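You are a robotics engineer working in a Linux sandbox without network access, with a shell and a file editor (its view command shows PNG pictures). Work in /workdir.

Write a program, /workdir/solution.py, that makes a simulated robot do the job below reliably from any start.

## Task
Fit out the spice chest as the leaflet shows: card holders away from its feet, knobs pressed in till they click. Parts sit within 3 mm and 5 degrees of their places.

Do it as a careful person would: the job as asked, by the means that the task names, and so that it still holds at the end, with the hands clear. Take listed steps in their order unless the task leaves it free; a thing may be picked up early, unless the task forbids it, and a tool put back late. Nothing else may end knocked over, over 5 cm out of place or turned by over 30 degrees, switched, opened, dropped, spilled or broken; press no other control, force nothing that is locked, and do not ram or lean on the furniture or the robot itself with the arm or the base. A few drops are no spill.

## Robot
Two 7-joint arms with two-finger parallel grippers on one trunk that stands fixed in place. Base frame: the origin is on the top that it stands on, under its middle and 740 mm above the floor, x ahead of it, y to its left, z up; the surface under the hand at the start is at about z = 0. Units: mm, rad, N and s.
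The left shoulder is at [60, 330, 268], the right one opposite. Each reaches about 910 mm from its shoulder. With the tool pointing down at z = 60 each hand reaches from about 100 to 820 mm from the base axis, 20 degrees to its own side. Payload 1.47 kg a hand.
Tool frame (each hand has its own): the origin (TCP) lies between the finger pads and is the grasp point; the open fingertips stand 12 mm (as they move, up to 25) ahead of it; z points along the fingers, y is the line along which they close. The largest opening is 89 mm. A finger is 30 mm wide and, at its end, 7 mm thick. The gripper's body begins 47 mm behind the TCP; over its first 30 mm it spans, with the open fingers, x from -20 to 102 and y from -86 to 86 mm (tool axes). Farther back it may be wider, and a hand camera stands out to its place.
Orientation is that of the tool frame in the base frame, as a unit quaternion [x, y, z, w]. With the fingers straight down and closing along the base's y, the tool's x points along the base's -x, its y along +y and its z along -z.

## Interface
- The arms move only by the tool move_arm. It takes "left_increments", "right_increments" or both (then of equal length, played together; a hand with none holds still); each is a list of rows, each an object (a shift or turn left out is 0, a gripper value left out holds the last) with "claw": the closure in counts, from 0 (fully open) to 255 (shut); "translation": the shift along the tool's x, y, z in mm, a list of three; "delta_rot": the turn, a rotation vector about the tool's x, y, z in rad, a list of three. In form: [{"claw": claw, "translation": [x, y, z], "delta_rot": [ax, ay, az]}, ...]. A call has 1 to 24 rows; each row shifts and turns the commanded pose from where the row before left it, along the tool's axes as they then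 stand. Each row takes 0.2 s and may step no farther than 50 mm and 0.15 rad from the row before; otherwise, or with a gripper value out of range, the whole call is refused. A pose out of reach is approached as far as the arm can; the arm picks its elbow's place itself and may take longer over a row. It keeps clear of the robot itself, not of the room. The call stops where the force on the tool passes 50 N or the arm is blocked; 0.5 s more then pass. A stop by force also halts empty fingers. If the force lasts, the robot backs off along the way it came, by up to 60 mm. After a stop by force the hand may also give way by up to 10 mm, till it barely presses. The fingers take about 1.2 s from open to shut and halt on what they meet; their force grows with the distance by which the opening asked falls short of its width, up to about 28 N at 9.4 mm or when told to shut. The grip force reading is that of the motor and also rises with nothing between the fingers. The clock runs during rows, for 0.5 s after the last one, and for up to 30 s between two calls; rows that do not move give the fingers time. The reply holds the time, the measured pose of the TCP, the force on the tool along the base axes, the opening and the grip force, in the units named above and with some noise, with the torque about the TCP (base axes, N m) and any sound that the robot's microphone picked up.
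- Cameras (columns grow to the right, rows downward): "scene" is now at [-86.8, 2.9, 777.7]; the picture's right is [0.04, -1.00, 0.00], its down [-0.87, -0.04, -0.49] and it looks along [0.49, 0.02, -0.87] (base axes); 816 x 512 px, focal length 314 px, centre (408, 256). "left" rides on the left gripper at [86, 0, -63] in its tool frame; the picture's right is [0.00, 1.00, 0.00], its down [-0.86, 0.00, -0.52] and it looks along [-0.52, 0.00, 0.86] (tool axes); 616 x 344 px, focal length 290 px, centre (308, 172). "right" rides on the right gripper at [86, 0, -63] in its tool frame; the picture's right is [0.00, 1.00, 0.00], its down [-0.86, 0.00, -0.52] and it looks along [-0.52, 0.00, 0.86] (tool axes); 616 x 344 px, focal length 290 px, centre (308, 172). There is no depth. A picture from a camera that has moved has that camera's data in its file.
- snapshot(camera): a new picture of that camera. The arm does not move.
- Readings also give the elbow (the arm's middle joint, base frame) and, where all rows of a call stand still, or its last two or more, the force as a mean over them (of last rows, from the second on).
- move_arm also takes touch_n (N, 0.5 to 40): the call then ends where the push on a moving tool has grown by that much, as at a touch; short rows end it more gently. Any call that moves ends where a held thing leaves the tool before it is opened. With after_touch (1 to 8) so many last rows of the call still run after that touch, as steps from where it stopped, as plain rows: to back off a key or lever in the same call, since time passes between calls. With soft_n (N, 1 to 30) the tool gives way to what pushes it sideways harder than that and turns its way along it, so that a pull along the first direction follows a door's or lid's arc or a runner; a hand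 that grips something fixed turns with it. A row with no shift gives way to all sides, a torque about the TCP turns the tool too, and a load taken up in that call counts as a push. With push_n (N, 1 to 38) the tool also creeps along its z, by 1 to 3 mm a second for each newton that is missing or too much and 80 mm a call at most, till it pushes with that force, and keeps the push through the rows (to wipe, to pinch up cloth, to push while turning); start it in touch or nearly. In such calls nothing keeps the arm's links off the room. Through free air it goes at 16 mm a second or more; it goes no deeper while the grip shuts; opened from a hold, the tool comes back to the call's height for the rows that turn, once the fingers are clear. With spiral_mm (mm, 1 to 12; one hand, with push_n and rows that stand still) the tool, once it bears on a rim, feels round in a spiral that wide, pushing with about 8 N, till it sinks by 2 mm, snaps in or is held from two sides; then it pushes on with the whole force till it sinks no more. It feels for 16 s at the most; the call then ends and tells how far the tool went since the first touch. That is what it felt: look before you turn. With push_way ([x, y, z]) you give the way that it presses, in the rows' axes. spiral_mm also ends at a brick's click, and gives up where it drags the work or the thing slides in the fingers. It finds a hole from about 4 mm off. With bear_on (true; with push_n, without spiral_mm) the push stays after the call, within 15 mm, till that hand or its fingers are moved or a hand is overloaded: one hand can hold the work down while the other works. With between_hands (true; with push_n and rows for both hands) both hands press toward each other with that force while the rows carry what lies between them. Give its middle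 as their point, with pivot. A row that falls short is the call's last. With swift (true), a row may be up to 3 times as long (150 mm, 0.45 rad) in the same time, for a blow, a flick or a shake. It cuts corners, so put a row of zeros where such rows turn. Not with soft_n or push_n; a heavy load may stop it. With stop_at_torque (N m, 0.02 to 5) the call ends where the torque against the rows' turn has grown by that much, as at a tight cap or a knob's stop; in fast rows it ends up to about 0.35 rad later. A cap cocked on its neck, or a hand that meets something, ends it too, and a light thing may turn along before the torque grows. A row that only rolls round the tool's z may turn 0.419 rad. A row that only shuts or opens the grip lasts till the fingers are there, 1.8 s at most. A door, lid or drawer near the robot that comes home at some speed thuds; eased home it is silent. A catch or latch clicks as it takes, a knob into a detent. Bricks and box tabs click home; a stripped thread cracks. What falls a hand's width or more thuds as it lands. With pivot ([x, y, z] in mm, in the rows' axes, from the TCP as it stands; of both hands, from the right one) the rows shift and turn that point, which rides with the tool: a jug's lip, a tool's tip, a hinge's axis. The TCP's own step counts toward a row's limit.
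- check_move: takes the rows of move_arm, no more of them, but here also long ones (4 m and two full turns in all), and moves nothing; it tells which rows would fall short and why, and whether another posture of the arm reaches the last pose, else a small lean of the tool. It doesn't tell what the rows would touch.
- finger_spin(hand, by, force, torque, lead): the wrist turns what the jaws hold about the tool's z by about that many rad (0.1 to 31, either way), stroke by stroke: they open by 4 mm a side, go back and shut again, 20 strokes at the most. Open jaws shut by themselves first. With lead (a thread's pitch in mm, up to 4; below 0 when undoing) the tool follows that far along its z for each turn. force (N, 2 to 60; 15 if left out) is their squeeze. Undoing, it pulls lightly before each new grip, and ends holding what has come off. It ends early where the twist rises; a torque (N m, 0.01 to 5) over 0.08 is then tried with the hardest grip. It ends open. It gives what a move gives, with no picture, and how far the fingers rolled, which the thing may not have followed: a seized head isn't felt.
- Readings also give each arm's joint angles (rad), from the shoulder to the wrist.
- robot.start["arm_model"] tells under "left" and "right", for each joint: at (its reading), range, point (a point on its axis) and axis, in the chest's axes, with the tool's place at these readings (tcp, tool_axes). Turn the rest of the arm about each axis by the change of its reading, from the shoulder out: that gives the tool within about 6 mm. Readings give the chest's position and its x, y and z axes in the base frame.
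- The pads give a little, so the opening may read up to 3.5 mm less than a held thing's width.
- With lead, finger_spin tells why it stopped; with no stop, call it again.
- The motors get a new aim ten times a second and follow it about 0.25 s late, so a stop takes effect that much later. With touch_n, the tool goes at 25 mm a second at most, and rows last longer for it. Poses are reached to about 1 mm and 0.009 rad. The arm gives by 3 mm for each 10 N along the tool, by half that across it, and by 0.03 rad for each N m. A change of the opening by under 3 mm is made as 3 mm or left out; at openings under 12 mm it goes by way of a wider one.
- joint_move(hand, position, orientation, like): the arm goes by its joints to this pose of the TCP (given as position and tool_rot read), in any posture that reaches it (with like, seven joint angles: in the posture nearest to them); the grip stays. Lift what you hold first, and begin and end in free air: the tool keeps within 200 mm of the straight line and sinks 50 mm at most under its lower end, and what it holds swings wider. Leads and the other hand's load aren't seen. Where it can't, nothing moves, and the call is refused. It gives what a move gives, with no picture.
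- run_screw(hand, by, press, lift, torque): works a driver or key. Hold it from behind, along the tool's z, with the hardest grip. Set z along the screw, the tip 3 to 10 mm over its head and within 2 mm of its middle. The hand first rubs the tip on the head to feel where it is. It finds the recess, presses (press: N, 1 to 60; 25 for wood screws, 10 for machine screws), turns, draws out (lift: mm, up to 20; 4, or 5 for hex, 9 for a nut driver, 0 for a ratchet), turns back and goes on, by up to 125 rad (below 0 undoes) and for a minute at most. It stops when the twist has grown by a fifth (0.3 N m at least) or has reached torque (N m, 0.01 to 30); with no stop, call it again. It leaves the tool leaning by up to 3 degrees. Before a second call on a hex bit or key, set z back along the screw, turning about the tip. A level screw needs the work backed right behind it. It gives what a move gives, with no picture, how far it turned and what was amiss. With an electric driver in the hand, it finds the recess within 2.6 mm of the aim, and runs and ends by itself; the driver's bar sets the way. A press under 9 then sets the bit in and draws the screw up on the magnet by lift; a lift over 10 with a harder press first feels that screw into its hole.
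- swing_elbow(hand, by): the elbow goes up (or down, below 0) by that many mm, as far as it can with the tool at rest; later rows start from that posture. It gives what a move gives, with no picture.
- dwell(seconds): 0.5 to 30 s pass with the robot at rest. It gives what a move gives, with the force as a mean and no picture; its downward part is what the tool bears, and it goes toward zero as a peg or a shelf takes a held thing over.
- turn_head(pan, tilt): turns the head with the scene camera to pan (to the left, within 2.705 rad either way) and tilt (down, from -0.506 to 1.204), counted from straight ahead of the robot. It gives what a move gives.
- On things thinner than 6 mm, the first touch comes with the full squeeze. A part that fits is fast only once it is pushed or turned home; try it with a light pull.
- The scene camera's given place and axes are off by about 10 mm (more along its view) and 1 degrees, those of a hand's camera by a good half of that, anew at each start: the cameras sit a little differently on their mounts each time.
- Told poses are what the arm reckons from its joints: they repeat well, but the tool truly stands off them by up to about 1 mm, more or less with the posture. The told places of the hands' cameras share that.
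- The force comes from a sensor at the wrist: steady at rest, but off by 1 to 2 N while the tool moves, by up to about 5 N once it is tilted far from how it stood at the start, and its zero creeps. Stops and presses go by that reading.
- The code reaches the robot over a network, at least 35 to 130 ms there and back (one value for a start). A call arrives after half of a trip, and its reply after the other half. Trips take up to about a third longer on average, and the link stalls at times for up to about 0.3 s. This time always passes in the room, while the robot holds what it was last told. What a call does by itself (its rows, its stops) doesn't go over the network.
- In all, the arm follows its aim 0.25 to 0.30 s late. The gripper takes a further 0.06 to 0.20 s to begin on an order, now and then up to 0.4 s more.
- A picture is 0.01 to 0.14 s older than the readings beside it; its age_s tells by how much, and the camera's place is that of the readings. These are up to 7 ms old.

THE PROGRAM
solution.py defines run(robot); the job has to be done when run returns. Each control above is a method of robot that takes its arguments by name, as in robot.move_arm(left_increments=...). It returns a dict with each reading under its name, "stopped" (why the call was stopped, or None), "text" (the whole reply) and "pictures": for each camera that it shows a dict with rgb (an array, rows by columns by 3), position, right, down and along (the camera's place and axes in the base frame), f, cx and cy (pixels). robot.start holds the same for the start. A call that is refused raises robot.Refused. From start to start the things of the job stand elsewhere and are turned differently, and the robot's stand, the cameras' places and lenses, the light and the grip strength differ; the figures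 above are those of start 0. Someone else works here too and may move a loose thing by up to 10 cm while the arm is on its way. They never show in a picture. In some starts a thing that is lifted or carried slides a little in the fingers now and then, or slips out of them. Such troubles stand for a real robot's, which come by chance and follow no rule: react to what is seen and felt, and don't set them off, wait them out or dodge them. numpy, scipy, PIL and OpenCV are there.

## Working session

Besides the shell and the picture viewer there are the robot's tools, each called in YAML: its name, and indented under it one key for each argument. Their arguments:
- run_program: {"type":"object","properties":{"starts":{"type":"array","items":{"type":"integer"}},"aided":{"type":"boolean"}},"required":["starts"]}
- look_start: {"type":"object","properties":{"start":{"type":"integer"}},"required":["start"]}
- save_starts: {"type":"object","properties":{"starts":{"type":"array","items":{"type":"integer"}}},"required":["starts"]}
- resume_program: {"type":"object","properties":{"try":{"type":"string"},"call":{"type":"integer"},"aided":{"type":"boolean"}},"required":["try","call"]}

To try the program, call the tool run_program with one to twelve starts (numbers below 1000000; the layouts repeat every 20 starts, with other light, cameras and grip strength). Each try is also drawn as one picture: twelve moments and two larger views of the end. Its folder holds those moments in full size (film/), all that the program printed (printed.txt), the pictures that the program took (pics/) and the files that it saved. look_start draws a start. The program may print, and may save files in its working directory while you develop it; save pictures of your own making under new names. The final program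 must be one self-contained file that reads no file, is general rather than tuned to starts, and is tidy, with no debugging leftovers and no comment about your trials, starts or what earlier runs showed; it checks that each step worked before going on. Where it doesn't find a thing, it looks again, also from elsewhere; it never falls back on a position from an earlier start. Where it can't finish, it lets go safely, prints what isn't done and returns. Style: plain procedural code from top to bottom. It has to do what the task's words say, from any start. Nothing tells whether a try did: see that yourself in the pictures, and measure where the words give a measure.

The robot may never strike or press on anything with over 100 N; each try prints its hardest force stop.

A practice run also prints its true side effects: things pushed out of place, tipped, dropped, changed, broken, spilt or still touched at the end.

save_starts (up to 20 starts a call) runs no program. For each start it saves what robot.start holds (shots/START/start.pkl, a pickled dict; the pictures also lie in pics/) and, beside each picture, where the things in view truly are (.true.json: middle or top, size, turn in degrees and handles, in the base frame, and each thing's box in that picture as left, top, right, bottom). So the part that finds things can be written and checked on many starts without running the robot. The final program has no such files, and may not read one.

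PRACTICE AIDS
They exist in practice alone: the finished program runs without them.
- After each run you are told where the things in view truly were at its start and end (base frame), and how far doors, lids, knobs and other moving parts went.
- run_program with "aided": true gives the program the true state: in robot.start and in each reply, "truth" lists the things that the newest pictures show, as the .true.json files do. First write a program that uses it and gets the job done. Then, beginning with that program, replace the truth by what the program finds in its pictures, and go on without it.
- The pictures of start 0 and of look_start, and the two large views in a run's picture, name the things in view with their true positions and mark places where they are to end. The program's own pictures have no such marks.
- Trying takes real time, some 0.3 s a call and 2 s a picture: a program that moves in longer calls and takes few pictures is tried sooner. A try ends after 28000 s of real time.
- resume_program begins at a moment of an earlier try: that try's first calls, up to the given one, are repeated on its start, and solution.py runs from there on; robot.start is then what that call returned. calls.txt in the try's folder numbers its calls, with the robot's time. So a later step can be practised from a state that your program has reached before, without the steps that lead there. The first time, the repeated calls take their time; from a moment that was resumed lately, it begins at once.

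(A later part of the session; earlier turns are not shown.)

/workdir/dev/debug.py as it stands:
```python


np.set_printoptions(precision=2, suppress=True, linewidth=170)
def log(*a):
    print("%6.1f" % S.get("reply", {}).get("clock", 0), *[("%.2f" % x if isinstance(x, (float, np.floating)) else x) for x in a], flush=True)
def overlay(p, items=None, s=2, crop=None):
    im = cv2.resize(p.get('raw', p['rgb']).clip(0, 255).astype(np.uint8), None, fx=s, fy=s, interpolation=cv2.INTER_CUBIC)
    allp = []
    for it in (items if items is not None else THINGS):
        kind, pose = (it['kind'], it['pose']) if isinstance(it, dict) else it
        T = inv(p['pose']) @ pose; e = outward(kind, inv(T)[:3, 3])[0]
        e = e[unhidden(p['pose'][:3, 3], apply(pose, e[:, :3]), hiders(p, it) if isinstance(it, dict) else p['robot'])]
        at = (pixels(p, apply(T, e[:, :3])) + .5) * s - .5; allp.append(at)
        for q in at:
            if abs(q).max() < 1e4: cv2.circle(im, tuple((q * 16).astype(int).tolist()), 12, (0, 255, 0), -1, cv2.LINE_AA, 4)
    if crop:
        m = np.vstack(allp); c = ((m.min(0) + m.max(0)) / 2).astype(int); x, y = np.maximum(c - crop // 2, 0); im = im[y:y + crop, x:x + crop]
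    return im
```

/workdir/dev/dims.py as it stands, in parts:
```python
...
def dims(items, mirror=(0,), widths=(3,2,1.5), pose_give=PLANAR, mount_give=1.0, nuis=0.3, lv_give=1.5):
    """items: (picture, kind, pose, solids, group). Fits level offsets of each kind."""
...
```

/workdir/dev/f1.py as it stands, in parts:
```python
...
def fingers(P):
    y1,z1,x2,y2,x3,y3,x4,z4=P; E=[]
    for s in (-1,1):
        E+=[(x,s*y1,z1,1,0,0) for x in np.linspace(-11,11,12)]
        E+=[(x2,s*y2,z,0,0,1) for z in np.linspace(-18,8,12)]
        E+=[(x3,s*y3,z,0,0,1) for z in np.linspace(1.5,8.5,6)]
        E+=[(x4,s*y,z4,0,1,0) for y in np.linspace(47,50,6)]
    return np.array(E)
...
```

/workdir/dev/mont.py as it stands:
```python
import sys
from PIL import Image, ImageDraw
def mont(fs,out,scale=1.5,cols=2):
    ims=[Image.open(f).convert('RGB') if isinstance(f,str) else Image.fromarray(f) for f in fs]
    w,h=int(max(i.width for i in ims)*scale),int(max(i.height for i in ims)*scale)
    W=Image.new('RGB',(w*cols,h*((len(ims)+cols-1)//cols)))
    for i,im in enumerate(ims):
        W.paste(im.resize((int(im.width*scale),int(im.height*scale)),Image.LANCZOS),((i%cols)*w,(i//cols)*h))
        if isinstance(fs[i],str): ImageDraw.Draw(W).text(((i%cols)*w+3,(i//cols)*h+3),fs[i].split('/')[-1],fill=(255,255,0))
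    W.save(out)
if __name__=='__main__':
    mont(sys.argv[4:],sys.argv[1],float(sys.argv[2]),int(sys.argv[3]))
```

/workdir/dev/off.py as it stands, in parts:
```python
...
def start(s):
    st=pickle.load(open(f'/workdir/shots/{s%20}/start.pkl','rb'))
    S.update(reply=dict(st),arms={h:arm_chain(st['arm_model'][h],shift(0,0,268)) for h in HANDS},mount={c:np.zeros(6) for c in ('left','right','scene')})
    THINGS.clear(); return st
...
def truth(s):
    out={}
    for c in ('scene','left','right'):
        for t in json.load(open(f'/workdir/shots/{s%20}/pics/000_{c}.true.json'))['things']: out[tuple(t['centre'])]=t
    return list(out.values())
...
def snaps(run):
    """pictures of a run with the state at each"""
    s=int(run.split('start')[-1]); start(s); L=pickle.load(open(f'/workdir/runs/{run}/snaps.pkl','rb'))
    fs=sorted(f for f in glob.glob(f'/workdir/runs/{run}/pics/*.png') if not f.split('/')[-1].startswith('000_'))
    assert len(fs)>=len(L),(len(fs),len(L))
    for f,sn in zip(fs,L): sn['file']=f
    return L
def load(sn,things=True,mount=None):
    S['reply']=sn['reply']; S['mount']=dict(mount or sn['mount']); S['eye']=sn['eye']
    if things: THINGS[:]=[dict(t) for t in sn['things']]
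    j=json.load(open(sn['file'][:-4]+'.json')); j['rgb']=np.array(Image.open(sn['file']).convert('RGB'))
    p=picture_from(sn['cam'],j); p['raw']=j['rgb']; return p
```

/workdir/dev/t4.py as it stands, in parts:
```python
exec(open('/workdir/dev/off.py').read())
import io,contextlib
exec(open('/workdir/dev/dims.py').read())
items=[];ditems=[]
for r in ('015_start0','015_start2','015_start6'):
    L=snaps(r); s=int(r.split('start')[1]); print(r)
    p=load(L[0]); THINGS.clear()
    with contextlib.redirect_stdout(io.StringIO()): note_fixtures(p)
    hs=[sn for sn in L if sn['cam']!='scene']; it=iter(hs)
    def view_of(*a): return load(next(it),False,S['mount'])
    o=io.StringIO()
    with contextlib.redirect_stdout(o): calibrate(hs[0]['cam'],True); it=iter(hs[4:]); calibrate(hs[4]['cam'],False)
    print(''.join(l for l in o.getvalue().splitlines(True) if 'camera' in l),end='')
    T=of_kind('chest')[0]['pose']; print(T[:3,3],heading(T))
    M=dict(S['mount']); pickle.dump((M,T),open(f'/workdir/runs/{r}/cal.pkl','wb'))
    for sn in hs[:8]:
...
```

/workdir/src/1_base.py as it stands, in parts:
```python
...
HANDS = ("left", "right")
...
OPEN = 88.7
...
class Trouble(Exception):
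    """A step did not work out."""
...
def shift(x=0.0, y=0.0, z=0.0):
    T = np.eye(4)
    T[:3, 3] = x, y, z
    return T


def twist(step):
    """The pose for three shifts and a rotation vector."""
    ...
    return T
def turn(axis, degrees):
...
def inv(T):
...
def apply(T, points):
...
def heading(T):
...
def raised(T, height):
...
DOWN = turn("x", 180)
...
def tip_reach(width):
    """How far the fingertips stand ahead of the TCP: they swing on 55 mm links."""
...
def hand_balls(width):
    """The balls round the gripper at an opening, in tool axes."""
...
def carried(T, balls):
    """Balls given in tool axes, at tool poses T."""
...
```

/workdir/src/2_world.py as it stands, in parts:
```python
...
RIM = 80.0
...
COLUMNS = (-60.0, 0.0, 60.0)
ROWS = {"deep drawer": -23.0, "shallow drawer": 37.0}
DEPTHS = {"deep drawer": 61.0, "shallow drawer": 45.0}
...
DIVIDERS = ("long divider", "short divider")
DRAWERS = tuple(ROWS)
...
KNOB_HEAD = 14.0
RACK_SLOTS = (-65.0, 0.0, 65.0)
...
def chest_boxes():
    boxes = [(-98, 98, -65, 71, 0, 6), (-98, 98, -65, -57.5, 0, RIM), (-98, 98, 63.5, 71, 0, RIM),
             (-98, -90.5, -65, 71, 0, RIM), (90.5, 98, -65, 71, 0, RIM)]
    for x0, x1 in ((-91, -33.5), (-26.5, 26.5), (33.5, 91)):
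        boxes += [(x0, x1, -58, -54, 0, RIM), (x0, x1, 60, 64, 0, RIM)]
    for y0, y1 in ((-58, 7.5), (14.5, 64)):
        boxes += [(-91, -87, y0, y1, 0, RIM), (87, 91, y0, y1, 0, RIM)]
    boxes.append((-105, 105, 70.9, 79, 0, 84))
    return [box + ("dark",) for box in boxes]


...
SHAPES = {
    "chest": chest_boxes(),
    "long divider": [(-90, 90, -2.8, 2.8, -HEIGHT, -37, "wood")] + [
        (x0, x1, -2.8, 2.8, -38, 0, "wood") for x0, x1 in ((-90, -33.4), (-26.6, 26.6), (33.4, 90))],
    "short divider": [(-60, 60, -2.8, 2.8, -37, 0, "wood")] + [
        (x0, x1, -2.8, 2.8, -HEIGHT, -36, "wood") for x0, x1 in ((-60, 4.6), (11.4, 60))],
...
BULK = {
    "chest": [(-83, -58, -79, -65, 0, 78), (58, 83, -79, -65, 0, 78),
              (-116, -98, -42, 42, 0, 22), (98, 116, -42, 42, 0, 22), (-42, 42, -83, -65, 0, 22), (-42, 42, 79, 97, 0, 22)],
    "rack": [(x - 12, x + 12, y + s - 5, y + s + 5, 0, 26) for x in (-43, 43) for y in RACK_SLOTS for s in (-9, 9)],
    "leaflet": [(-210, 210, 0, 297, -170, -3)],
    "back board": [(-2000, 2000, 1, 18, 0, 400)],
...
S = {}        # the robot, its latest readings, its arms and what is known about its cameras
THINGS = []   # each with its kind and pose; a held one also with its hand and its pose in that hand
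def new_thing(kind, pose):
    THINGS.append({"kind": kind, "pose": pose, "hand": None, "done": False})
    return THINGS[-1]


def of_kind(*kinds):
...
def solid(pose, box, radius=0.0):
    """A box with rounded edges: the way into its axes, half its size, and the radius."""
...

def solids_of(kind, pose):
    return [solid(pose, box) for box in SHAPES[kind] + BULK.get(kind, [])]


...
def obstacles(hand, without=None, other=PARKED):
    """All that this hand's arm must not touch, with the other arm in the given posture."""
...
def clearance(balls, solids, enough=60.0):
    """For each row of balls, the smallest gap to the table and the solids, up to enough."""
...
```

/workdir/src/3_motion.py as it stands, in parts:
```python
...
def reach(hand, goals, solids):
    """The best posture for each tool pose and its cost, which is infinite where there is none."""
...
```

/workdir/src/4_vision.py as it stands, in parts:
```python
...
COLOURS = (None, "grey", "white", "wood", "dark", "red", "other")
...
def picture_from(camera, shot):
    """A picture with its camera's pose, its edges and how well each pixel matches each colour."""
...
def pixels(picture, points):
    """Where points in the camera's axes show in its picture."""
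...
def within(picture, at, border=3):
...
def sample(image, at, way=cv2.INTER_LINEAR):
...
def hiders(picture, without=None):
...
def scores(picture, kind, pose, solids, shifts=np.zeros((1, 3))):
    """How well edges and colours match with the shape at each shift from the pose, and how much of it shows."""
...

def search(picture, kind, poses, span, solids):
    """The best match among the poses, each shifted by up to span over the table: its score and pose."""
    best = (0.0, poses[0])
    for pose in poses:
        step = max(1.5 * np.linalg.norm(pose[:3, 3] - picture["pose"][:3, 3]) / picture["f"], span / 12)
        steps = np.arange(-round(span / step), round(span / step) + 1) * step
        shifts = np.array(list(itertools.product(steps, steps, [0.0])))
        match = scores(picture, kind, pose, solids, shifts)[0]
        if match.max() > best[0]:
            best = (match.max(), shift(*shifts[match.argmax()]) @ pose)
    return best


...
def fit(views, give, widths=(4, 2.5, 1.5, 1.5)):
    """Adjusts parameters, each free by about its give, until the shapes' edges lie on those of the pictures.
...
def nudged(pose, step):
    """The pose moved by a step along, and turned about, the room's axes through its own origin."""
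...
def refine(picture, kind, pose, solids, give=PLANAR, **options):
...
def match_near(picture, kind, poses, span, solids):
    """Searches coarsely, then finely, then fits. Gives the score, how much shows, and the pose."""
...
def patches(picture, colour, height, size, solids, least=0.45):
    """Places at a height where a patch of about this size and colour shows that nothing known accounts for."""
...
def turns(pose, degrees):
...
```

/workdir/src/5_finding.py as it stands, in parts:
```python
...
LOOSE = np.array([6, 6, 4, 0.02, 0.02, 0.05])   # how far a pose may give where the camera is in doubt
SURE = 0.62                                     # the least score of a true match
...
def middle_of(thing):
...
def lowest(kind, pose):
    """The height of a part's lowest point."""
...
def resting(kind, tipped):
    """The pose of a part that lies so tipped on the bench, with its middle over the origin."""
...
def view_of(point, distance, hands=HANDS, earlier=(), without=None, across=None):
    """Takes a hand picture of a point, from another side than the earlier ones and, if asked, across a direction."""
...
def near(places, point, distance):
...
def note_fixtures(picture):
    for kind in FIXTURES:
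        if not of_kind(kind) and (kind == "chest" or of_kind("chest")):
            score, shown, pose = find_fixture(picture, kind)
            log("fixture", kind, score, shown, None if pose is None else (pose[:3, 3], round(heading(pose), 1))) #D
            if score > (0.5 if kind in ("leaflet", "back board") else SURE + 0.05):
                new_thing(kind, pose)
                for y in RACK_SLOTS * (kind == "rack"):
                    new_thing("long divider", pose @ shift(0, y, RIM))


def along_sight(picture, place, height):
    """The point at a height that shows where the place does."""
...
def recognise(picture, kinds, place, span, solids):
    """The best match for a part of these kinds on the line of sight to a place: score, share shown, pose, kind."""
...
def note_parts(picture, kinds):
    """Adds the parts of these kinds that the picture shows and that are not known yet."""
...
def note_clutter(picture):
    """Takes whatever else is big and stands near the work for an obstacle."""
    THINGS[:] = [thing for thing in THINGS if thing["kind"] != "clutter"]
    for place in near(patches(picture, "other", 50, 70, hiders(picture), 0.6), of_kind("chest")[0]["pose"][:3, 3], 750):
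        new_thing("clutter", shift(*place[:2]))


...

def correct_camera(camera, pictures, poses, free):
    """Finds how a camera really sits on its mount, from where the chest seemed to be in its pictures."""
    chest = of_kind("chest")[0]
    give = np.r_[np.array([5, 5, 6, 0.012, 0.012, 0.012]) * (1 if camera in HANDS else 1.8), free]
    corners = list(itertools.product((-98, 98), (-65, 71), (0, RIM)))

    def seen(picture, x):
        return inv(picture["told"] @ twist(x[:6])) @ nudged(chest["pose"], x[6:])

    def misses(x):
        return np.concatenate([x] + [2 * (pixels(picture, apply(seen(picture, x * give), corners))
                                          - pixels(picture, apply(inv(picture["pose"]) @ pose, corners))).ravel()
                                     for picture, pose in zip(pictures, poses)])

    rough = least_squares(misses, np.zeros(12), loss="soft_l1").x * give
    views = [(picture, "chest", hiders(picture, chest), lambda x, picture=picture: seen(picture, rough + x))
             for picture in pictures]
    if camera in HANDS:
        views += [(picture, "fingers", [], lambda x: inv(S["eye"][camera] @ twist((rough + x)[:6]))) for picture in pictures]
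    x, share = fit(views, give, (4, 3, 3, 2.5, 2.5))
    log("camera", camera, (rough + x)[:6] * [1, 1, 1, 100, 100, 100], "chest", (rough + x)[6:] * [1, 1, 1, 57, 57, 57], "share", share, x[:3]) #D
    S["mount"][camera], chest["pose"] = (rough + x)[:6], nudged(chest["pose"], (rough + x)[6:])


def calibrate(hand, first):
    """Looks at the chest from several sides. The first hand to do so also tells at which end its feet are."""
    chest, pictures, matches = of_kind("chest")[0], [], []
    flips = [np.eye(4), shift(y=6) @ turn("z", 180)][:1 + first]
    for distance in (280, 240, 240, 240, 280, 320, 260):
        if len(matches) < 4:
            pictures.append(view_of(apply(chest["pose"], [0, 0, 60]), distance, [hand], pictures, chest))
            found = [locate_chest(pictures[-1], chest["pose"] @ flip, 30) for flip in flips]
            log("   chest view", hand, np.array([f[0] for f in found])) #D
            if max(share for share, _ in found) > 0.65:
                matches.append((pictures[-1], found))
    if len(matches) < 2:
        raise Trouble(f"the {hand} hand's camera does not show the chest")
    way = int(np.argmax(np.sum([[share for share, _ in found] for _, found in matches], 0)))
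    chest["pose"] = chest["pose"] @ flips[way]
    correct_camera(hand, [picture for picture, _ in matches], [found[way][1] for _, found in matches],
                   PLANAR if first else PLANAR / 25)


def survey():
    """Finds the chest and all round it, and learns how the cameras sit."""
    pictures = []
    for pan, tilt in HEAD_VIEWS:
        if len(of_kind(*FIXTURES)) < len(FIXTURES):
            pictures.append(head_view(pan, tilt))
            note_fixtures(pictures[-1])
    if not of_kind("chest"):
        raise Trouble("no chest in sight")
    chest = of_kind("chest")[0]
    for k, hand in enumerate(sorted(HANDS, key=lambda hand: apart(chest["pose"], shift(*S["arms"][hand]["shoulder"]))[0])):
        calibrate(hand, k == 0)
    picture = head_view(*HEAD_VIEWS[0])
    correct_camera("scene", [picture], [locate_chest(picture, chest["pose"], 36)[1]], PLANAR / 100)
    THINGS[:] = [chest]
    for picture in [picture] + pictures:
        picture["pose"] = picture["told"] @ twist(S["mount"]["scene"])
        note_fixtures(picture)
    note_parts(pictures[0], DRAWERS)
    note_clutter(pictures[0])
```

```bash
cd /workdir && python3 - <<'E'
p='src/2_world.py'; s=open(p).read()
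s=s.replace('(-105, 105, 70.9, 79, 0, 84)','(-104, 104, 70.9, 79, 0, 83)')
open(p,'w').write(s)
p='src/5_finding.py'; s=open(p).read()
a=s.index('def correct_camera'); b=s.index('def calibrate')
s=s[:a]+'''def correct_camera(camera, pictures, poses, free):
    """Finds how a camera really sits on its mount, from the chest, which seemed to be at the poses, and the fingers.

    The unknowns are the mount, the chest's pose and, for each picture, the arm's small error.
    """
    chest, count = of_kind("chest")[0], len(pictures)
    give = np.r_[np.array([5, 5, 6, 0.012, 0.012, 0.012]) * (1 if camera in HANDS else 1.8), free,
                 np.tile([0.2, 0.2, 0.2, 0.0006, 0.0006, 0.0006], count)]
    corners = list(itertools.product((-98, 98), (-65, 71), (0, RIM)))

    def seen(k, x):
        return inv(pictures[k]["told"] @ twist(x[:6] + x[12 + 6 * k:18 + 6 * k])) @ nudged(chest["pose"], x[6:12])

    def misses(x):
        return np.concatenate([x] + [(pixels(picture, apply(seen(k, x * give), corners))
                                      - pixels(picture, apply(inv(picture["pose"]) @ poses[k], corners))).ravel() * 2
                                     for k, picture in enumerate(pictures)])

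    rough = least_squares(misses, np.zeros(len(give)), loss="soft_l1", max_nfev=30).x * give
    views = [(picture, "chest", hiders(picture, chest), lambda x, k=k: seen(k, rough + x)) for k, picture in enumerate(pictures)]
    if camera in HANDS:
        views += [(picture, "fingers", [], lambda x: inv(S["eye"][camera] @ twist((rough + x)[:6]))) for picture in pictures]
    x, share = fit(views, give, (4, 3, 2.5, 2, 1.5))
    log("camera", camera, (rough + x)[:6] * [1, 1, 1, 100, 100, 100], "chest", (rough + x)[6:12] * [1, 1, 1, 57, 57, 57], "share", share) #D
    S["mount"][camera], chest["pose"] = (rough + x)[:6], nudged(chest["pose"], (rough + x)[6:12])


'''+s[b:]
open(p,'w').write(s)
E
sed -i '/^x=dims/d' dev/t4.py; time python3 dev/t4.py
cat > dev/t5.py <<'E'
exec(open('/workdir/dev/off.py').read())
exec(open('/workdir/dev/dims.py').read())
ims=[];items=[]
for r in ('015_start0','015_start2','015_start6'):
    L=snaps(r); s=int(r.split('start')[1]); M,C=pickle.load(open(f'/workdir/runs/{r}/cal.pkl','rb'))
    hs=[sn for sn in L if sn['cam']!='scene'][10:]
    for k,sn in enumerate(hs):
        p=load(sn,True,M); THINGS[:]=[t for t in THINGS if t['kind']!='leaflet']; th=of_kind(*DRAWERS)[k]; so=hiders(p,th); t0=time.time()
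        tr=min([t for t in truth(s) if 'drawer' in t['name']],key=lambda t:np.linalg.norm(np.array(t['centre'][:2])-th['pose'][:2,3]))
        sc,sh,T,kind=recognise(p,DRAWERS,middle_of(th),20,so); T2,share=refine(p,kind,T,so,LOOSE/4)
        flip=match_near(p,kind,turns(T,[180]),3,so)[0]
        print(s,k,kind==tr['name'],round(sc,2),round(flip,2),round(share,2),T2[:3,3]-[*tr['centre'][:2],74],round((heading(T2)-tr['yaw']+180)%360-180,1),round(time.time()-t0,1))
        ims.append(overlay(p,[(kind,T2)],2,400)); items.append((p,kind,T2,so,len(items)))
mont(ims[::2],'/workdir/pics/a.png',.9,5)
x=dims(items,pose_give=np.array([1,1,.3,.002,.002,.003]),mount_give=.01,nuis=.01,widths=(2.5,2,1.5))
E
python3 dev/t5.py | grep -vE "^[0-9]+ \["
```

```text
015_start0
  25.2 camera left [-0.14 -6.    1.2   0.47 -0.54  1.3 ] chest [ -0.92 -10.29  -0.     0.     0.     0.07] share 0.81
  43.2 camera right [-0.37  2.79  6.2   0.7   0.55  0.9 ] chest [ 0.77  1.1  -0.   -0.   -0.    0.05] share 0.88
[451.16 185.78  -0.  ] -135.1550864533657
015_start2
  44.6 camera left [-7.17 -2.28 -5.49  0.89 -0.88 -0.08] chest [20.69  9.67  0.   -0.   -0.    1.18] share 0.88
  67.2 camera right [ 1.95 -4.17  2.13 -0.95  1.04 -0.5 ] chest [-0.9   0.58  0.   -0.   -0.    0.12] share 0.86
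[400.    37.31   0.  ] 0.1755321964274773
015_start6
  26.6 camera left [ 2.5  -0.52  1.71  1.24 -0.24 -0.7 ] chest [-16.7    9.83   0.     0.    -0.    -0.19] share 0.91
  50.4 camera right [ 7.91  1.66 -0.96 -0.68  0.12  0.32] chest [-0.04 -0.48 -0.   -0.    0.   -0.06] share 0.82
[236.74 299.64   0.  ] -90.06428682832282
0 0 True 0.86 0.67 1.0 [ 0.65 -0.01  1.49] -0.2 1.0
0 1 True 0.83 0.62 0.98 [-0.74 -1.5   0.41] -0.1 1.0
0 2 True 0.88 0.72 0.97 [-0.37 -1.85  0.51] -0.1 1.1
0 3 True 0.88 0.77 0.89 [-0.82 -2.44  0.64] -0.7 1.1
0 4 True 0.89 0.63 0.98 [-0.62 -1.63  0.44] -0.2 1.1
0 5 True 0.81 0.69 0.99 [-1.98 -1.75  0.04] -0.3 1.0
2 0 True 0.92 0.75 0.98 [-0.54  0.37  1.43] -0.3 1.1
2 1 True 0.93 0.63 1.0 [2.27 0.58 2.17] 0.4 0.9
2 2 True 0.94 0.73 0.95 [1.41 0.16 1.53] -0.1 1.1
2 3 True 0.84 0.73 0.87 [1.48 0.4  1.91] -0.3 1.1
2 4 True 0.86 0.73 0.92 [0.97 0.43 1.67] 0.4 1.1
2 5 True 0.93 0.66 1.0 [0.23 1.44 1.44] 0.7 0.9
6 0 True 0.87 0.71 0.95 [-0.1  -0.94  0.52] 0.3 1.1
6 1 True 0.9 0.7 0.87 [-0.27 -0.11  0.5 ] -0.4 1.1
6 2 True 0.76 0.62 0.86 [0.   0.43 0.42] 0.2 1.1
6 3 True 0.88 0.66 0.95 [-0.4   0.13  0.45] -0.3 1.1
6 4 True 0.87 0.72 0.89 [0.31 0.32 0.79] -0.9 1.0
6 5 True 0.9 0.71 0.95 [-1.09  0.12  1.73] 0.6 1.1
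deep drawer x 26.25 -> 26.31 (+-0.08, 0.02)
deep drawer x 26.5 -> 26.53 (+-0.08, 0.01)
deep drawer y -30.5 -> -30.56 (+-0.31, 0.02)
deep drawer y -30.25 -> -30.01 (+-0.31, 0.03)
deep drawer y 28.0 -> 27.85 (+-0.32, 0.04)
deep drawer y 30.5 -> 30.48 (+-0.31, 0.02)
deep drawer z -74.0 -> -74.65 (+-0.66, 0.12)
deep drawer z -10 -> -9.80 (+-0.46, 0.06)
deep drawer z 0 -> 0.08 (+-0.42, 0.02)
deep drawer H 0 -> -0.04 (+-0.30, 0.05)
deep drawer R 0 -> -0.03 (+-0.04, 0.03)
shallow drawer x 26.25 -> 26.34 (+-0.09, 0.02)
shallow drawer x 26.5 -> 26.52 (+-0.08, 0.01)
shallow drawer y -22.5 -> -22.49 (+-0.30, 0.02)
shallow drawer y -22.25 -> -22.13 (+-0.30, 0.03)
shallow drawer y 20.0 -> 19.94 (+-0.33, 0.04)
shallow drawer y 22.5 -> 22.50 (+-0.33, 0.02)
shallow drawer z -74.0 -> -74.10 (+-0.70, 0.11)
shallow drawer z -10 -> -10.06 (+-0.49, 0.06)
shallow drawer z 0 -> 0.06 (+-0.45, 0.03)
shallow drawer H 0 -> -0.01 (+-0.31, 0.04)
shallow drawer R 0 -> 0.05 (+-0.04, 0.03)
bias 0.3552609993300061 median miss 0.1356980401075499 mount [-0.  0. -0. -0. -0. -0. -0.  0.  0. -0.  0.  0.]
nuisance rms [0. 0. 0. 0. 0. 0.]
real	0m30.006s
user	0m31.452s
sys	0m0.295s
```

View /workdir/pics/a.png

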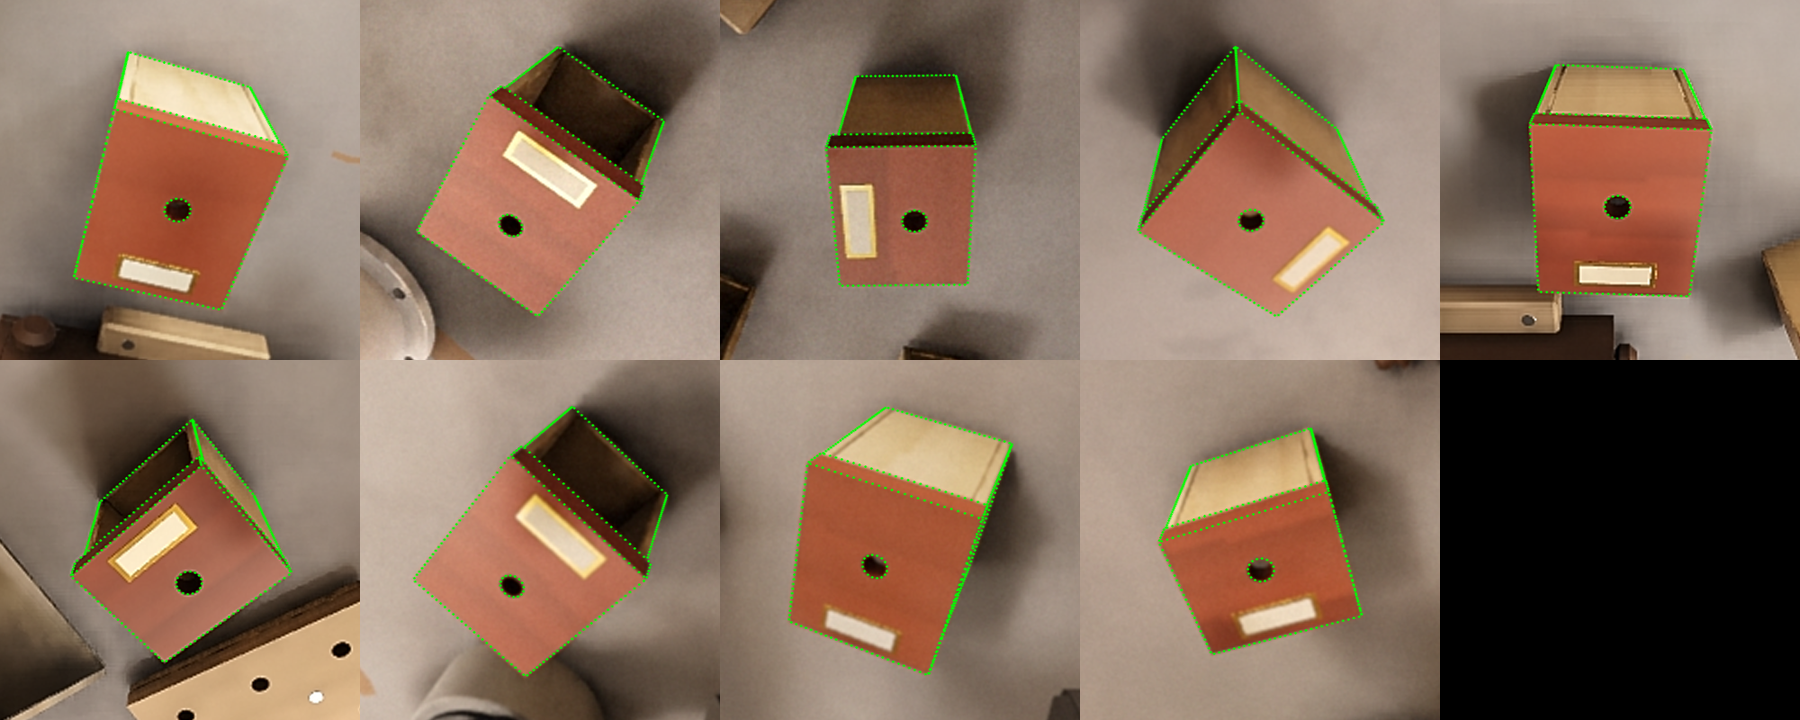

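```bash
cd /workdir && cat > dev/t5.py <<'E'
exec(open('/workdir/dev/off.py').read())
ims=[];items=[]
for r in ('015_start0','015_start2','015_start6'):
    L=snaps(r); s=int(r.split('start')[1]); M,C=pickle.load(open(f'/workdir/runs/{r}/cal.pkl','rb'))
    hs=[sn for sn in L if sn['cam']!='scene'][8:10]
    for k,sn in enumerate(hs):
        p=load(sn,True,M); THINGS[:]=[t for t in THINGS if t['kind']!='leaflet']; rack=of_kind('rack')[0]
        for th in of_kind(*DIVIDERS): th['kind']='short divider'
        sc,sh,rack['pose']=match_near(p,'rack',[rack['pose']],20,[x for x in hiders(p,rack)][:4]); print('rack',round(sc,2),(inv(C)@rack['pose'])[:3,3])
        for th,y in zip(of_kind(*DIVIDERS),RACK_SLOTS): th['pose']=rack['pose']@shift(0,y,RIM)
        for th in of_kind(*DIVIDERS):
            so=hiders(p,th); res=[]
            for kind,a in (('long divider',0),('short divider',0),('short divider',180)):
                sc,sh,T=match_near(p,kind,turns(th['pose'],[a]),8,so); T,share=refine(p,kind,T,so,LOOSE/4); res.append((sc,share,kind,T))
            b=max(res,key=lambda r:r[1]); th['kind'],th['pose']=b[2:]
            print(s,k,np.array([r[:2] for r in res]).ravel(),b[2],(inv(C)@b[3])[:3,3],round(heading(inv(C)@b[3]),1))
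        ims.append(overlay(p,of_kind(*DIVIDERS,'rack'),1.5,560))
mont(ims,'/workdir/pics/a.png',1,3)
E
python3 dev/t5.py
```

```text
rack 0.8 [-263.09   43.33    0.  ]
0 0 [0.45 0.26 0.84 0.92 0.75 0.76] short divider [-263.35  -22.93   78.88] -0.1
0 0 [0.53 0.36 0.86 0.86 0.78 0.74] short divider [-263.48   42.15   79.25] 0.0
0 0 [0.88 0.82 0.74 0.58 0.71 0.56] long divider [-262.88  107.44   79.86] -0.1
rack 0.82 [-264.09   43.01    0.  ]
0 1 [0.5  0.22 0.87 0.75 0.79 0.62] short divider [-264.2   -21.51   79.75] -0.1
0 1 [0.46 0.27 0.87 0.81 0.77 0.73] short divider [-264.1    43.61   80.34] -0.4
0 1 [0.9  0.91 0.69 0.57 0.68 0.57] long divider [-263.85  108.53   80.27] -0.2
rack 0.79 [-264.08   43.9     0.  ]
2 0 [0.46 0.24 0.85 0.93 0.76 0.71] short divider [-264.25  -22.14   79.81] -0.2
2 0 [0.45 0.24 0.82 0.81 0.73 0.7 ] short divider [-264.     43.08   80.23] 0.1
2 0 [0.75 0.85 0.59 0.47 0.61 0.49] long divider [-263.95  108.06   80.76] 0.4
rack 0.81 [-265.67   28.95    0.  ]
2 1 [0.53 0.36 0.9  0.92 0.82 0.77] short divider [-265.31  -21.95   79.57] -0.1
2 1 [0.52 0.24 0.89 0.79 0.84 0.71] short divider [-265.29   43.4    80.29] -0.0
2 1 [0.83 0.71 0.76 0.55 0.73 0.57] long divider [-265.35  108.81   80.49] -0.0
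rack 0.84 [-266.04   43.37   -0.  ]
6 0 [0.47 0.29 0.77 0.48 0.74 0.78] short divider [-266.    -23.12   79.74] 179.8
6 0 [0.5  0.32 0.87 0.94 0.79 0.78] short divider [-266.23   42.02   79.82] 0.1
6 0 [0.85 0.88 0.71 0.61 0.7  0.56] long divider [-265.97  107.72   80.79] 0.0
rack 0.79 [-265.67   44.03   -0.  ]
6 1 [0.43 0.2  0.83 0.79 0.73 0.59] short divider [-265.3   -21.     79.96] 0.0
6 1 [0.46 0.2  0.85 0.82 0.75 0.69] short divider [-265.54   44.4    80.07] 0.2
6 1 [0.89 0.86 0.69 0.57 0.66 0.5 ] long divider [-265.41  109.02   80.58] 0.1
```

View /workdir/pics/a.png

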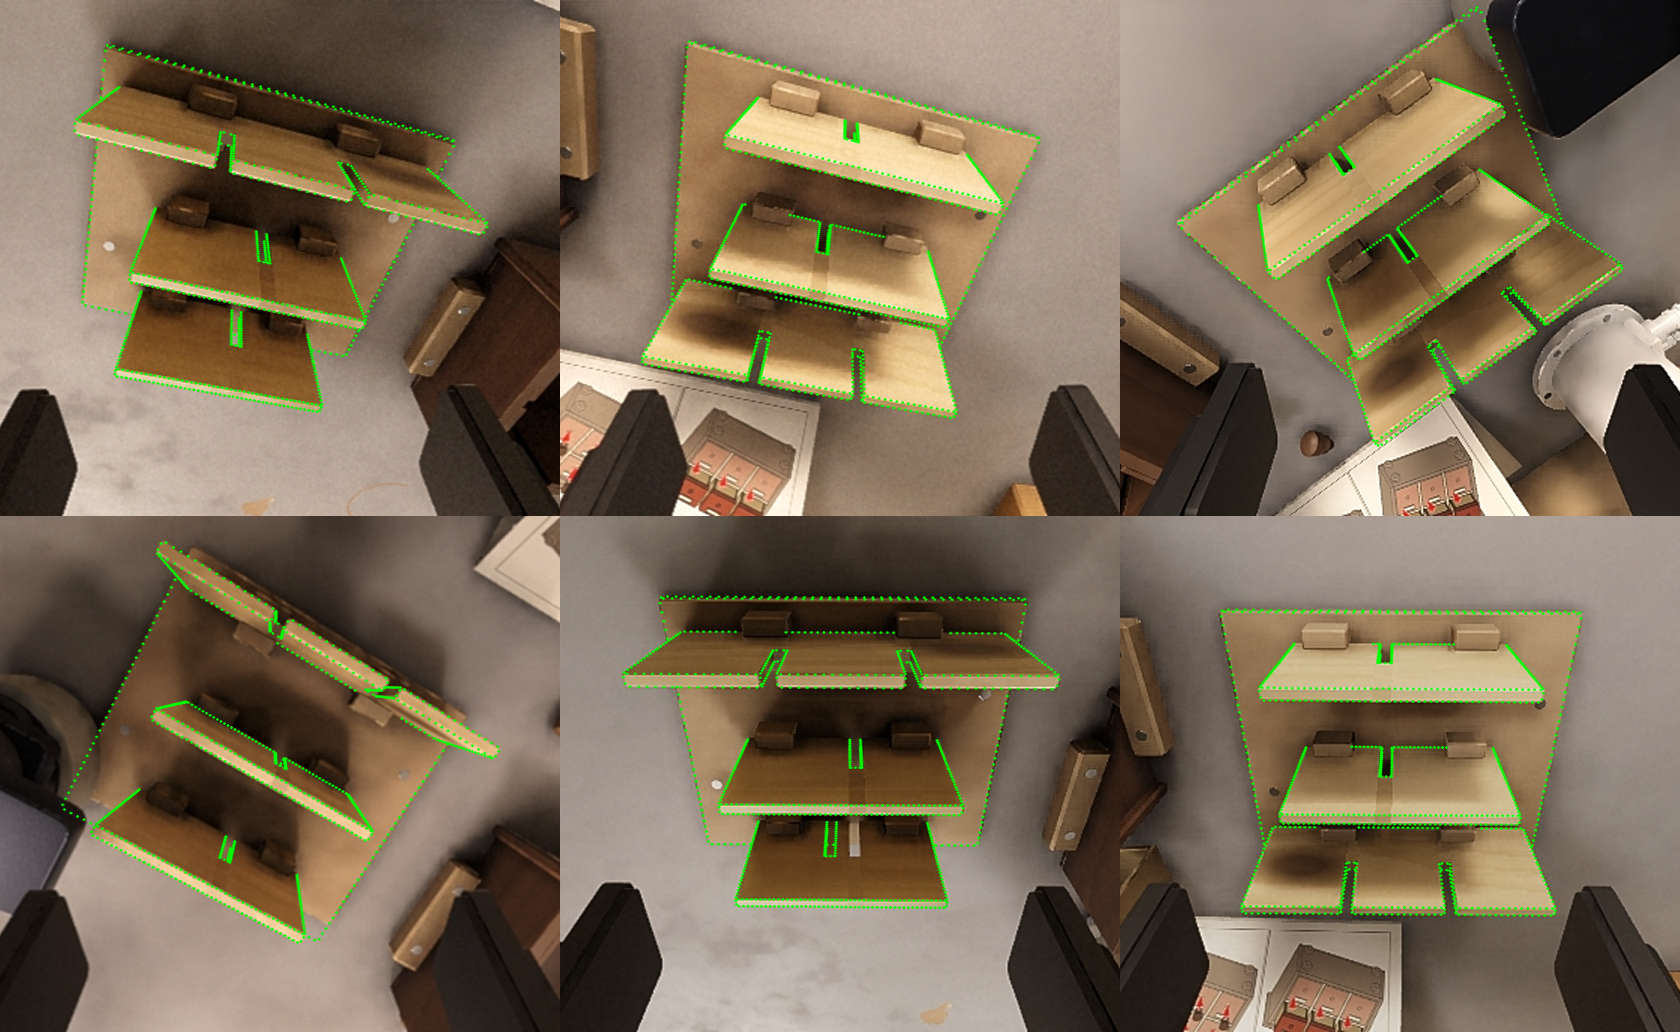

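```bash
cd /workdir && python3 - <<'E'
p='src/4_vision.py'; s=open(p).read()
s=s.replace('''def search(picture, kind, poses, span, solids):
    """The best match among the poses, each shifted by up to span over the table: its score and pose."""''','''def search(picture, kind, poses, span, solids, plane=np.eye(3)[:2]):
    """The best match among the poses, each shifted by up to span in a plane: its score and pose."""''')
s=s.replace('''        shifts = np.array(list(itertools.product(steps, steps, [0.0])))''','''        shifts = np.array(list(itertools.product(steps, steps))) @ plane''')
open(p,'w').write(s)
p='src/5_finding.py'; s=open(p).read()
s=s.replace('''new_thing("long divider", pose @ shift(0, y, RIM))''','''new_thing("short divider", pose @ shift(0, y, RIM))''')
s=s.replace('''def survey():''','''def read_rack():
    """Tells which divider stands in each slot of the rack, and which way round."""
    rack, pictures = of_kind("rack")[0], []
    ways = (("long divider", 0), ("short divider", 0), ("short divider", 180))
    dividers = of_kind(*DIVIDERS)
    votes, fits = np.zeros((len(dividers), 3)), [(0.0, thing["pose"]) for thing in dividers]
    while len(pictures) < 2 or (len(pictures) < 4 and np.diff(np.sort(votes))[:, 1].min() < 0.08):
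        pictures.append(view_of(apply(rack["pose"], [0, 0, 40]), 250, HANDS, pictures, rack, rack["pose"][:3, 0]))
        for k, thing in enumerate(dividers):
            solids = hiders(pictures[-1], thing)
            found = [match_near(pictures[-1], kind, turns(thing["pose"], [angle]), 16, solids) + (angle,) for kind, angle in ways]
            score, _, pose, angle = max(found, key=lambda match: match[0])
            thing["pose"] = pose @ turn("z", -angle)
            fits[k] = max(fits[k], (score, thing["pose"]), key=lambda match: match[0])
            votes[k] += [scores(pictures[-1], kind, thing["pose"] @ turn("z", angle), solids)[0][0] for kind, angle in ways]
    log("rack", votes.ravel() / len(pictures)) #D
    for thing, vote, (score, pose) in zip(dividers, votes, fits):
        kind, angle = ways[vote.argmax()]
        thing.update(kind=kind, pose=pose @ turn("z", angle), sure=True)
        if score < SURE:
            forget(thing)


def survey():''')
s=s.replace('''    note_parts(pictures[0], DRAWERS)
    note_clutter(pictures[0])
''','''    note_parts(pictures[0], DRAWERS)
    note_clutter(pictures[0])
    S["bench"] = pictures[0]
''')
s=s.replace('''    for place in near(patches(picture, "other", 50, 70, hiders(picture), 0.6), of_kind("chest")[0]["pose"][:3, 3], 750):''','''    for place in near(patches(picture, "other", 0, 80, hiders(picture), 0.6), of_kind("chest")[0]["pose"][:3, 3], 800):''')
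s=s.replace('''        new_thing("clutter", shift(*place[:2]))''','''        new_thing("clutter", shift(*along_sight(picture, place, 45)[:2]))''')
open(p,'w').write(s)
p='src/2_world.py'; s=open(p).read()
s=s.replace('''"hand": None, "done": False})
    return THINGS[-1]
''','''"hand": None, "sure": False, "done": False})
    return THINGS[-1]


def forget(*things):
    THINGS[:] = [thing for thing in THINGS if not any(thing is one for one in things)]
''')
s=s.replace('''def solids_of(kind, pose):
    return [solid(pose, box) for box in SHAPES[kind] + BULK.get(kind, [])]''','''def solids_of(kind, pose):
    return [solid(pose, box) for box in SHAPES[kind] + BULK.get(kind, [])]''')
open(p,'w').write(s)
p='src/5_finding.py'; s=open(p).read()
s=s.replace('''    THINGS[:] = [thing for thing in THINGS if thing["kind"] != "clutter"]
''','''    forget(*of_kind("clutter"))
''')
open(p,'w').write(s)
E
cat > src/6_handling.py <<'E'


# ---------------------------------------------------------------- taking and placing parts

CARRY = 115.0   # how high the foot of a carried part goes
DRAWER_GRIP = 18.0


def grip(point, spin, tilt, width, inset, aside=0.0, flaw=0.0, final=True):
    """A way to hold a part: the point lies inset behind the fingertips, and aside from their middle.

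    The fingers close across the part's y, turned by spin. A positive tilt lowers the camera's side of the hand.
    """
    pose = shift(*point) @ turn("z", spin) @ turn("y", tilt) @ DOWN @ shift(-aside, 0, inset - tip_reach(width))
    return {"pose": pose, "width": width, "open": min(width + 16, OPEN), "flaw": flaw, "final": final}


@functools.cache
def grips_of(kind):
    grips = []
    if kind in DIVIDERS:
        half = SHAPES[kind][0][1]
        for x, spin, tilt in itertools.product((-55, -20, 20, 55) if half > 60 else (-24, 36), (0, 180), (0, 15, -15, 30, -30)):
            corner = (half - x * np.cos(np.radians(spin))) * np.cos(np.radians(tilt)) + 64 * np.sin(np.radians(tilt))
            grips.append(grip((x, 0, -10), spin, tilt, 6.0, 9, flaw=abs(x) / 50 + abs(tilt) / 20 + 3 * (corner > 76)))
    elif kind in DRAWERS:
        for spin, tilt in itertools.product((0, 90, 180, 270), (0, 15, -15, 30, -30, 45, -45)):
            grips.append(grip((0, 0, -DRAWER_GRIP / 2), spin, tilt, 53.0 if spin % 180 else DEPTHS[kind], DRAWER_GRIP / 2,
                              flaw=abs(tilt) / 20, final=spin % 180 != 0 and abs(tilt) < 20))
    else:
        for spin, lean, side in itertools.product(range(0, 360, 30), (0, 15, -15, 30, -30, -45, 36, 45, 53), (1, -1)):
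            if spin == 0 or lean == 0:
                tilt = lean - 76 if spin == 0 else 0
                inset = np.interp(abs(lean), (0, 15, 30), (8.3, 5.4, 3.8))
                corner = min((8.3 - inset * np.cos(np.radians(lean))) / np.sin(np.radians(abs(lean)) + 1e-6), 16) if lean else 16
                grips.append(grip((0, 0, KNOB_HEAD), spin + 90 * (1 - side), tilt * side, 19.0, inset if spin == 0 else 9,
                                  np.sign(lean) * side * (16 - corner), flaw=abs(lean) / 60, final=abs(tilt) < 42))
    return grips


def hold_costs(hand, tools, grips, solids, rise):
    """What it costs to have the open hand at each pose and straight above it; infinite where it cannot be."""
    costs = np.zeros(len(tools))
    widths = np.array([one["open"] for one in grips])
    for width, height in itertools.product(set(widths), (3.0, rise / 2, rise)):
        some = np.flatnonzero((widths == width) & np.isfinite(costs))
        if len(some):
            gap = clearance(carried(raised(tools[some], height), hand_balls(width)), solids)
            costs[some] += np.where(gap < 2.5, np.inf, 2 * (height > 3) * np.maximum(1 - gap / 25, 0) ** 2)
    for height in (0.0, rise):
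        some = np.flatnonzero(np.isfinite(costs))
        if len(some):
            costs[some] += reach(hand, raised(tools[some], height), solids)[1] / 2
    return costs


def shortfall(thing, goal, held):
    """How far above its goal a part must be let go, so that the fingers stay off the chest."""
    if thing["kind"] in DIVIDERS:
        return 0.0
    width = 19.0 if thing["kind"] == "knob" else 53.0
    corners = [(x, y, tip_reach(width)) for x in (-15, 15) for y in (-width / 2, width / 2)]
    return max(RIM + 1.2 - apply(goal @ inv(held), corners)[:, 2].min(), 0.0)


def best_pairs(hand, thing, poses, grips, solids, at_goal=False):
    """The cost of holding a part at each of the poses (rows) with each of the grips (columns)."""
    if not grips:
        return np.zeros((len(poses), 0))
    tools = np.array([raised(pose @ one["pose"], shortfall(thing, pose, inv(one["pose"])) if at_goal else 0)
                      for pose in poses for one in grips])
    rise = CARRY - lowest(thing["kind"], poses[0])
    return hold_costs(hand, tools, grips * len(poses), solids, max(rise, 50)).reshape(len(poses), -1)


def free_spots(thing):
    """Places on the bare bench with room round them, the handiest first."""
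    picture = S["bench"]
    spots = np.array(list(itertools.product(range(200, 651, 50), range(-400, 401, 50), [0.0])))
    round_about = spots[:, None] + np.array(list(itertools.product((-45, 0, 45), (-45, 0, 45), [0])))
    at = pixels(picture, apply(inv(picture["pose"]), round_about))
    bare = (sample(np.ascontiguousarray(picture["colours"][..., COLOURS.index("grey")]), at) * within(picture, at)).mean(1)
    room = clearance(np.c_[spots[:, :2], np.full(len(spots), 150.0), np.zeros(len(spots))][:, None],
                     [(into @ np.diag([1, 1, 0, 1.0]), half, radius) for into, half, radius in obstacles("left", thing)[:3]]
                     + [(into @ np.diag([1, 1, 0, 1.0]), half + [0, 0, 99], radius) for other in THINGS if other is not thing
                        for into, half, radius in solids_of(other["kind"], other["pose"])], 150)
    cost = np.linalg.norm(spots[:, :2] - [400, 0], axis=1) - 2 * room
    return [spots[k] for k in np.argsort(cost) if bare[k] > 0.8 and room[k] > 75]


def plan(thing, goals):
    """Chooses a hand, a grip and where the part goes next: to a goal, or first to a better place on the bench."""
    grips = grips_of(thing["kind"])
    finals = [one for one in grips if one["final"]]
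    solids = {hand: obstacles(hand, thing) for hand in HANDS}
    takes, options = {}, []
    for hand in HANDS:
        costs = best_pairs(hand, thing, [thing["pose"]], grips, solids[hand])[0] + [one["flaw"] for one in grips]
        takes[hand] = [(costs[k], grips[k]) for k in np.argsort(costs) if np.isfinite(costs[k])]
        direct = [(cost, one) for cost, one in takes[hand] if one["final"]][:8]
        puts = best_pairs(hand, thing, goals, [one for _, one in direct], solids[hand], True)
        options += [(cost + puts[:, k].min(), hand, one, goals[puts[:, k].argmin()], True) for k, (cost, one) in enumerate(direct)]
    best = min(options, key=lambda option: option[0], default=(np.inf,))
    if best[0] < 6 or thing["kind"] in DIVIDERS:
        spots = []
    else:
        spots = free_spots(thing)[:12]
        rest = resting(thing["kind"], turn("y", 76) if thing["kind"] == "knob" else np.eye(4))
        finals = [one for one in finals if np.isfinite(best_pairs("left", thing, [shift(450, 330) @ rest], [one], []).min())
                  or thing["kind"] != "knob"] if False else finals
        ends = {hand: best_pairs(hand, thing, goals, finals, solids[hand], True).min(0) + [one["flaw"] for one in finals]
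                for hand in HANDS}
    for k, spot in enumerate(spots):
        poses = [shift(*spot) @ turn("z", yaw) @ rest for yaw in range(0, 360, 30)]
        onward = np.min([(best_pairs(hand, thing, poses, finals, solids[hand]) + ends[hand]).min(1) for hand in HANDS], 0)
        for hand in HANDS:
            puts = best_pairs(hand, thing, poses, [one for _, one in takes[hand][:6]], solids[hand]) + onward[:, None] + 3
            for column, (cost, one) in enumerate(takes[hand][:6]):
                best = min(best, (cost + puts[:, column].min(), hand, one, poses[puts[:, column].argmin()], False),
                           key=lambda option: option[0])
        if np.isfinite(best[0]) and k >= 2:
            break
    if not np.isfinite(best[0]):
        raise Trouble(f"no way to handle the {thing['kind']} where it lies")
    S["plan cost"] = best[0] #D
    return best[1:]
E
cat > dev/t6.py <<'E'
exec(open('/workdir/dev/off.py').read())
def world(s):
    st=start(s); tr=truth(s)
    ld=[t for t in tr if 'long' in t['name']][0]
    C=shift(*ld['centre'][:2])@turn('z',ld['yaw'])@shift(265,-107)
    new_thing('chest',C); new_thing('rack',C@shift(-265,42)); new_thing('block',C@shift(275.9,157.7)); 
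    lf=[t for t in tr if 'leaflet' in t['name']]
    new_thing('leaflet',shift(*lf[0]['centre'][:2])@turn('z',lf[0]['yaw'])@shift(0,-96)@turn('x',62) if lf else C@shift(-39,195)@turn('x',62))
    new_thing('back board',C@shift(0,450-(37 if ld['yaw']==0 else 37))); new_thing('clutter',C@shift(580,332))
    new_thing('long divider',C@shift(-265,107,80)); new_thing('short divider',C@shift(-265,42,80)); new_thing('short divider',C@shift(-265,-23,80))
    for t in tr:
        if 'drawer' in t['name']: new_thing(t['name'],shift(*t['centre'][:2],74)@turn('z',t['yaw']))
        if 'knob' in t['name']:
            new_thing('knob',shift(*t['centre'][:2],18) if t['tilt']==0 else shift(*t['centre'][:2])@turn('z',t['yaw']+KY)@shift(7)@resting('knob',turn('y',76)))
    p=picture_from('scene',st['pictures']['scene']); p['colours'][...,1]=1; S['bench']=p
    return C
KY=0
if __name__=='__main__':
  for s in map(int,sys.argv[1:]):
    C=world(s); out=[]; t0=time.time()
    jobs=[('long divider',[C@shift(0,11,80)@turn('z',a) for a in (0,180)])]+[('short divider',[C@shift(x,3,80)@turn('z',90)]) for x in (-30,30)]
    jobs+=[(k,[C@shift(x,ROWS[k],80)]) for k in DRAWERS for x in COLUMNS]+[('knob',[C@shift(x,ROWS[k]-4,80)@turn('z',a) for a in range(0,360,30)]) for k in DRAWERS for x in COLUMNS]
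    for kind,goals in jobs:
        c=[t for t in of_kind(kind) if not t['done']]
        if not c: continue
        th=c[0]; tag=kind[0]+kind[-2]+':'
        try:
            for i in range(3):
                hand,g,T,fin=plan(th,goals); th['pose']=T; tag+=hand[0].upper()+'%.1f'%S['plan cost']
                if kind=='knob': tag+='(%d)'%round(np.degrees(np.arcsin(g['pose'][2,0]))) if fin else ''
                if fin: break
        except Trouble: tag+='FAIL%s'%th['pose'][:2,3].round(); th['pose']=goals[0]
        th['done']=True; out.append(tag)
    print(s,' '.join(out),round(time.time()-t0),flush=True)
E
python3 dev/t6.py 0 2 6
```

```text
0 le:L0.8 se:L0.9 se:L1.2 de:L1.4 de:R0.8 de:R0.7 se:L0.4 se:L0.4 se:R0.4 ko:R4.5L1.0(40) ko:L4.5L1.0(40) ko:L1.0(-40) ko:FAIL[471.  57.] ko:R1.2(40) ko:L4.5L1.0(40) 10
2 le:R1.0 se:R1.2 se:R1.2 de:L0.4 de:L0.4 de:L5.4L0.4 se:L0.7 se:R5.4L0.4 se:L5.4L0.4 ko:L4.5R1.0(40) ko:R1.0(40) ko:L4.7R1.0(40) ko:R4.5R1.0(40) ko:L5.2R1.0(40) ko:FAIL[841. 117.] 15
6 le:L3.1 se:L3.0 se:L3.2 de:L1.9 de:L3.4 de:L6.0R1.1 se:L1.9 se:R0.4 se:R0.4 ko:FAIL[416. -17.] ko:FAIL[116. 194.] ko:FAIL[392. 103.] ko:R1.1(-40) ko:L4.5L1.0(-40) ko:L2.0(-23) 14
```

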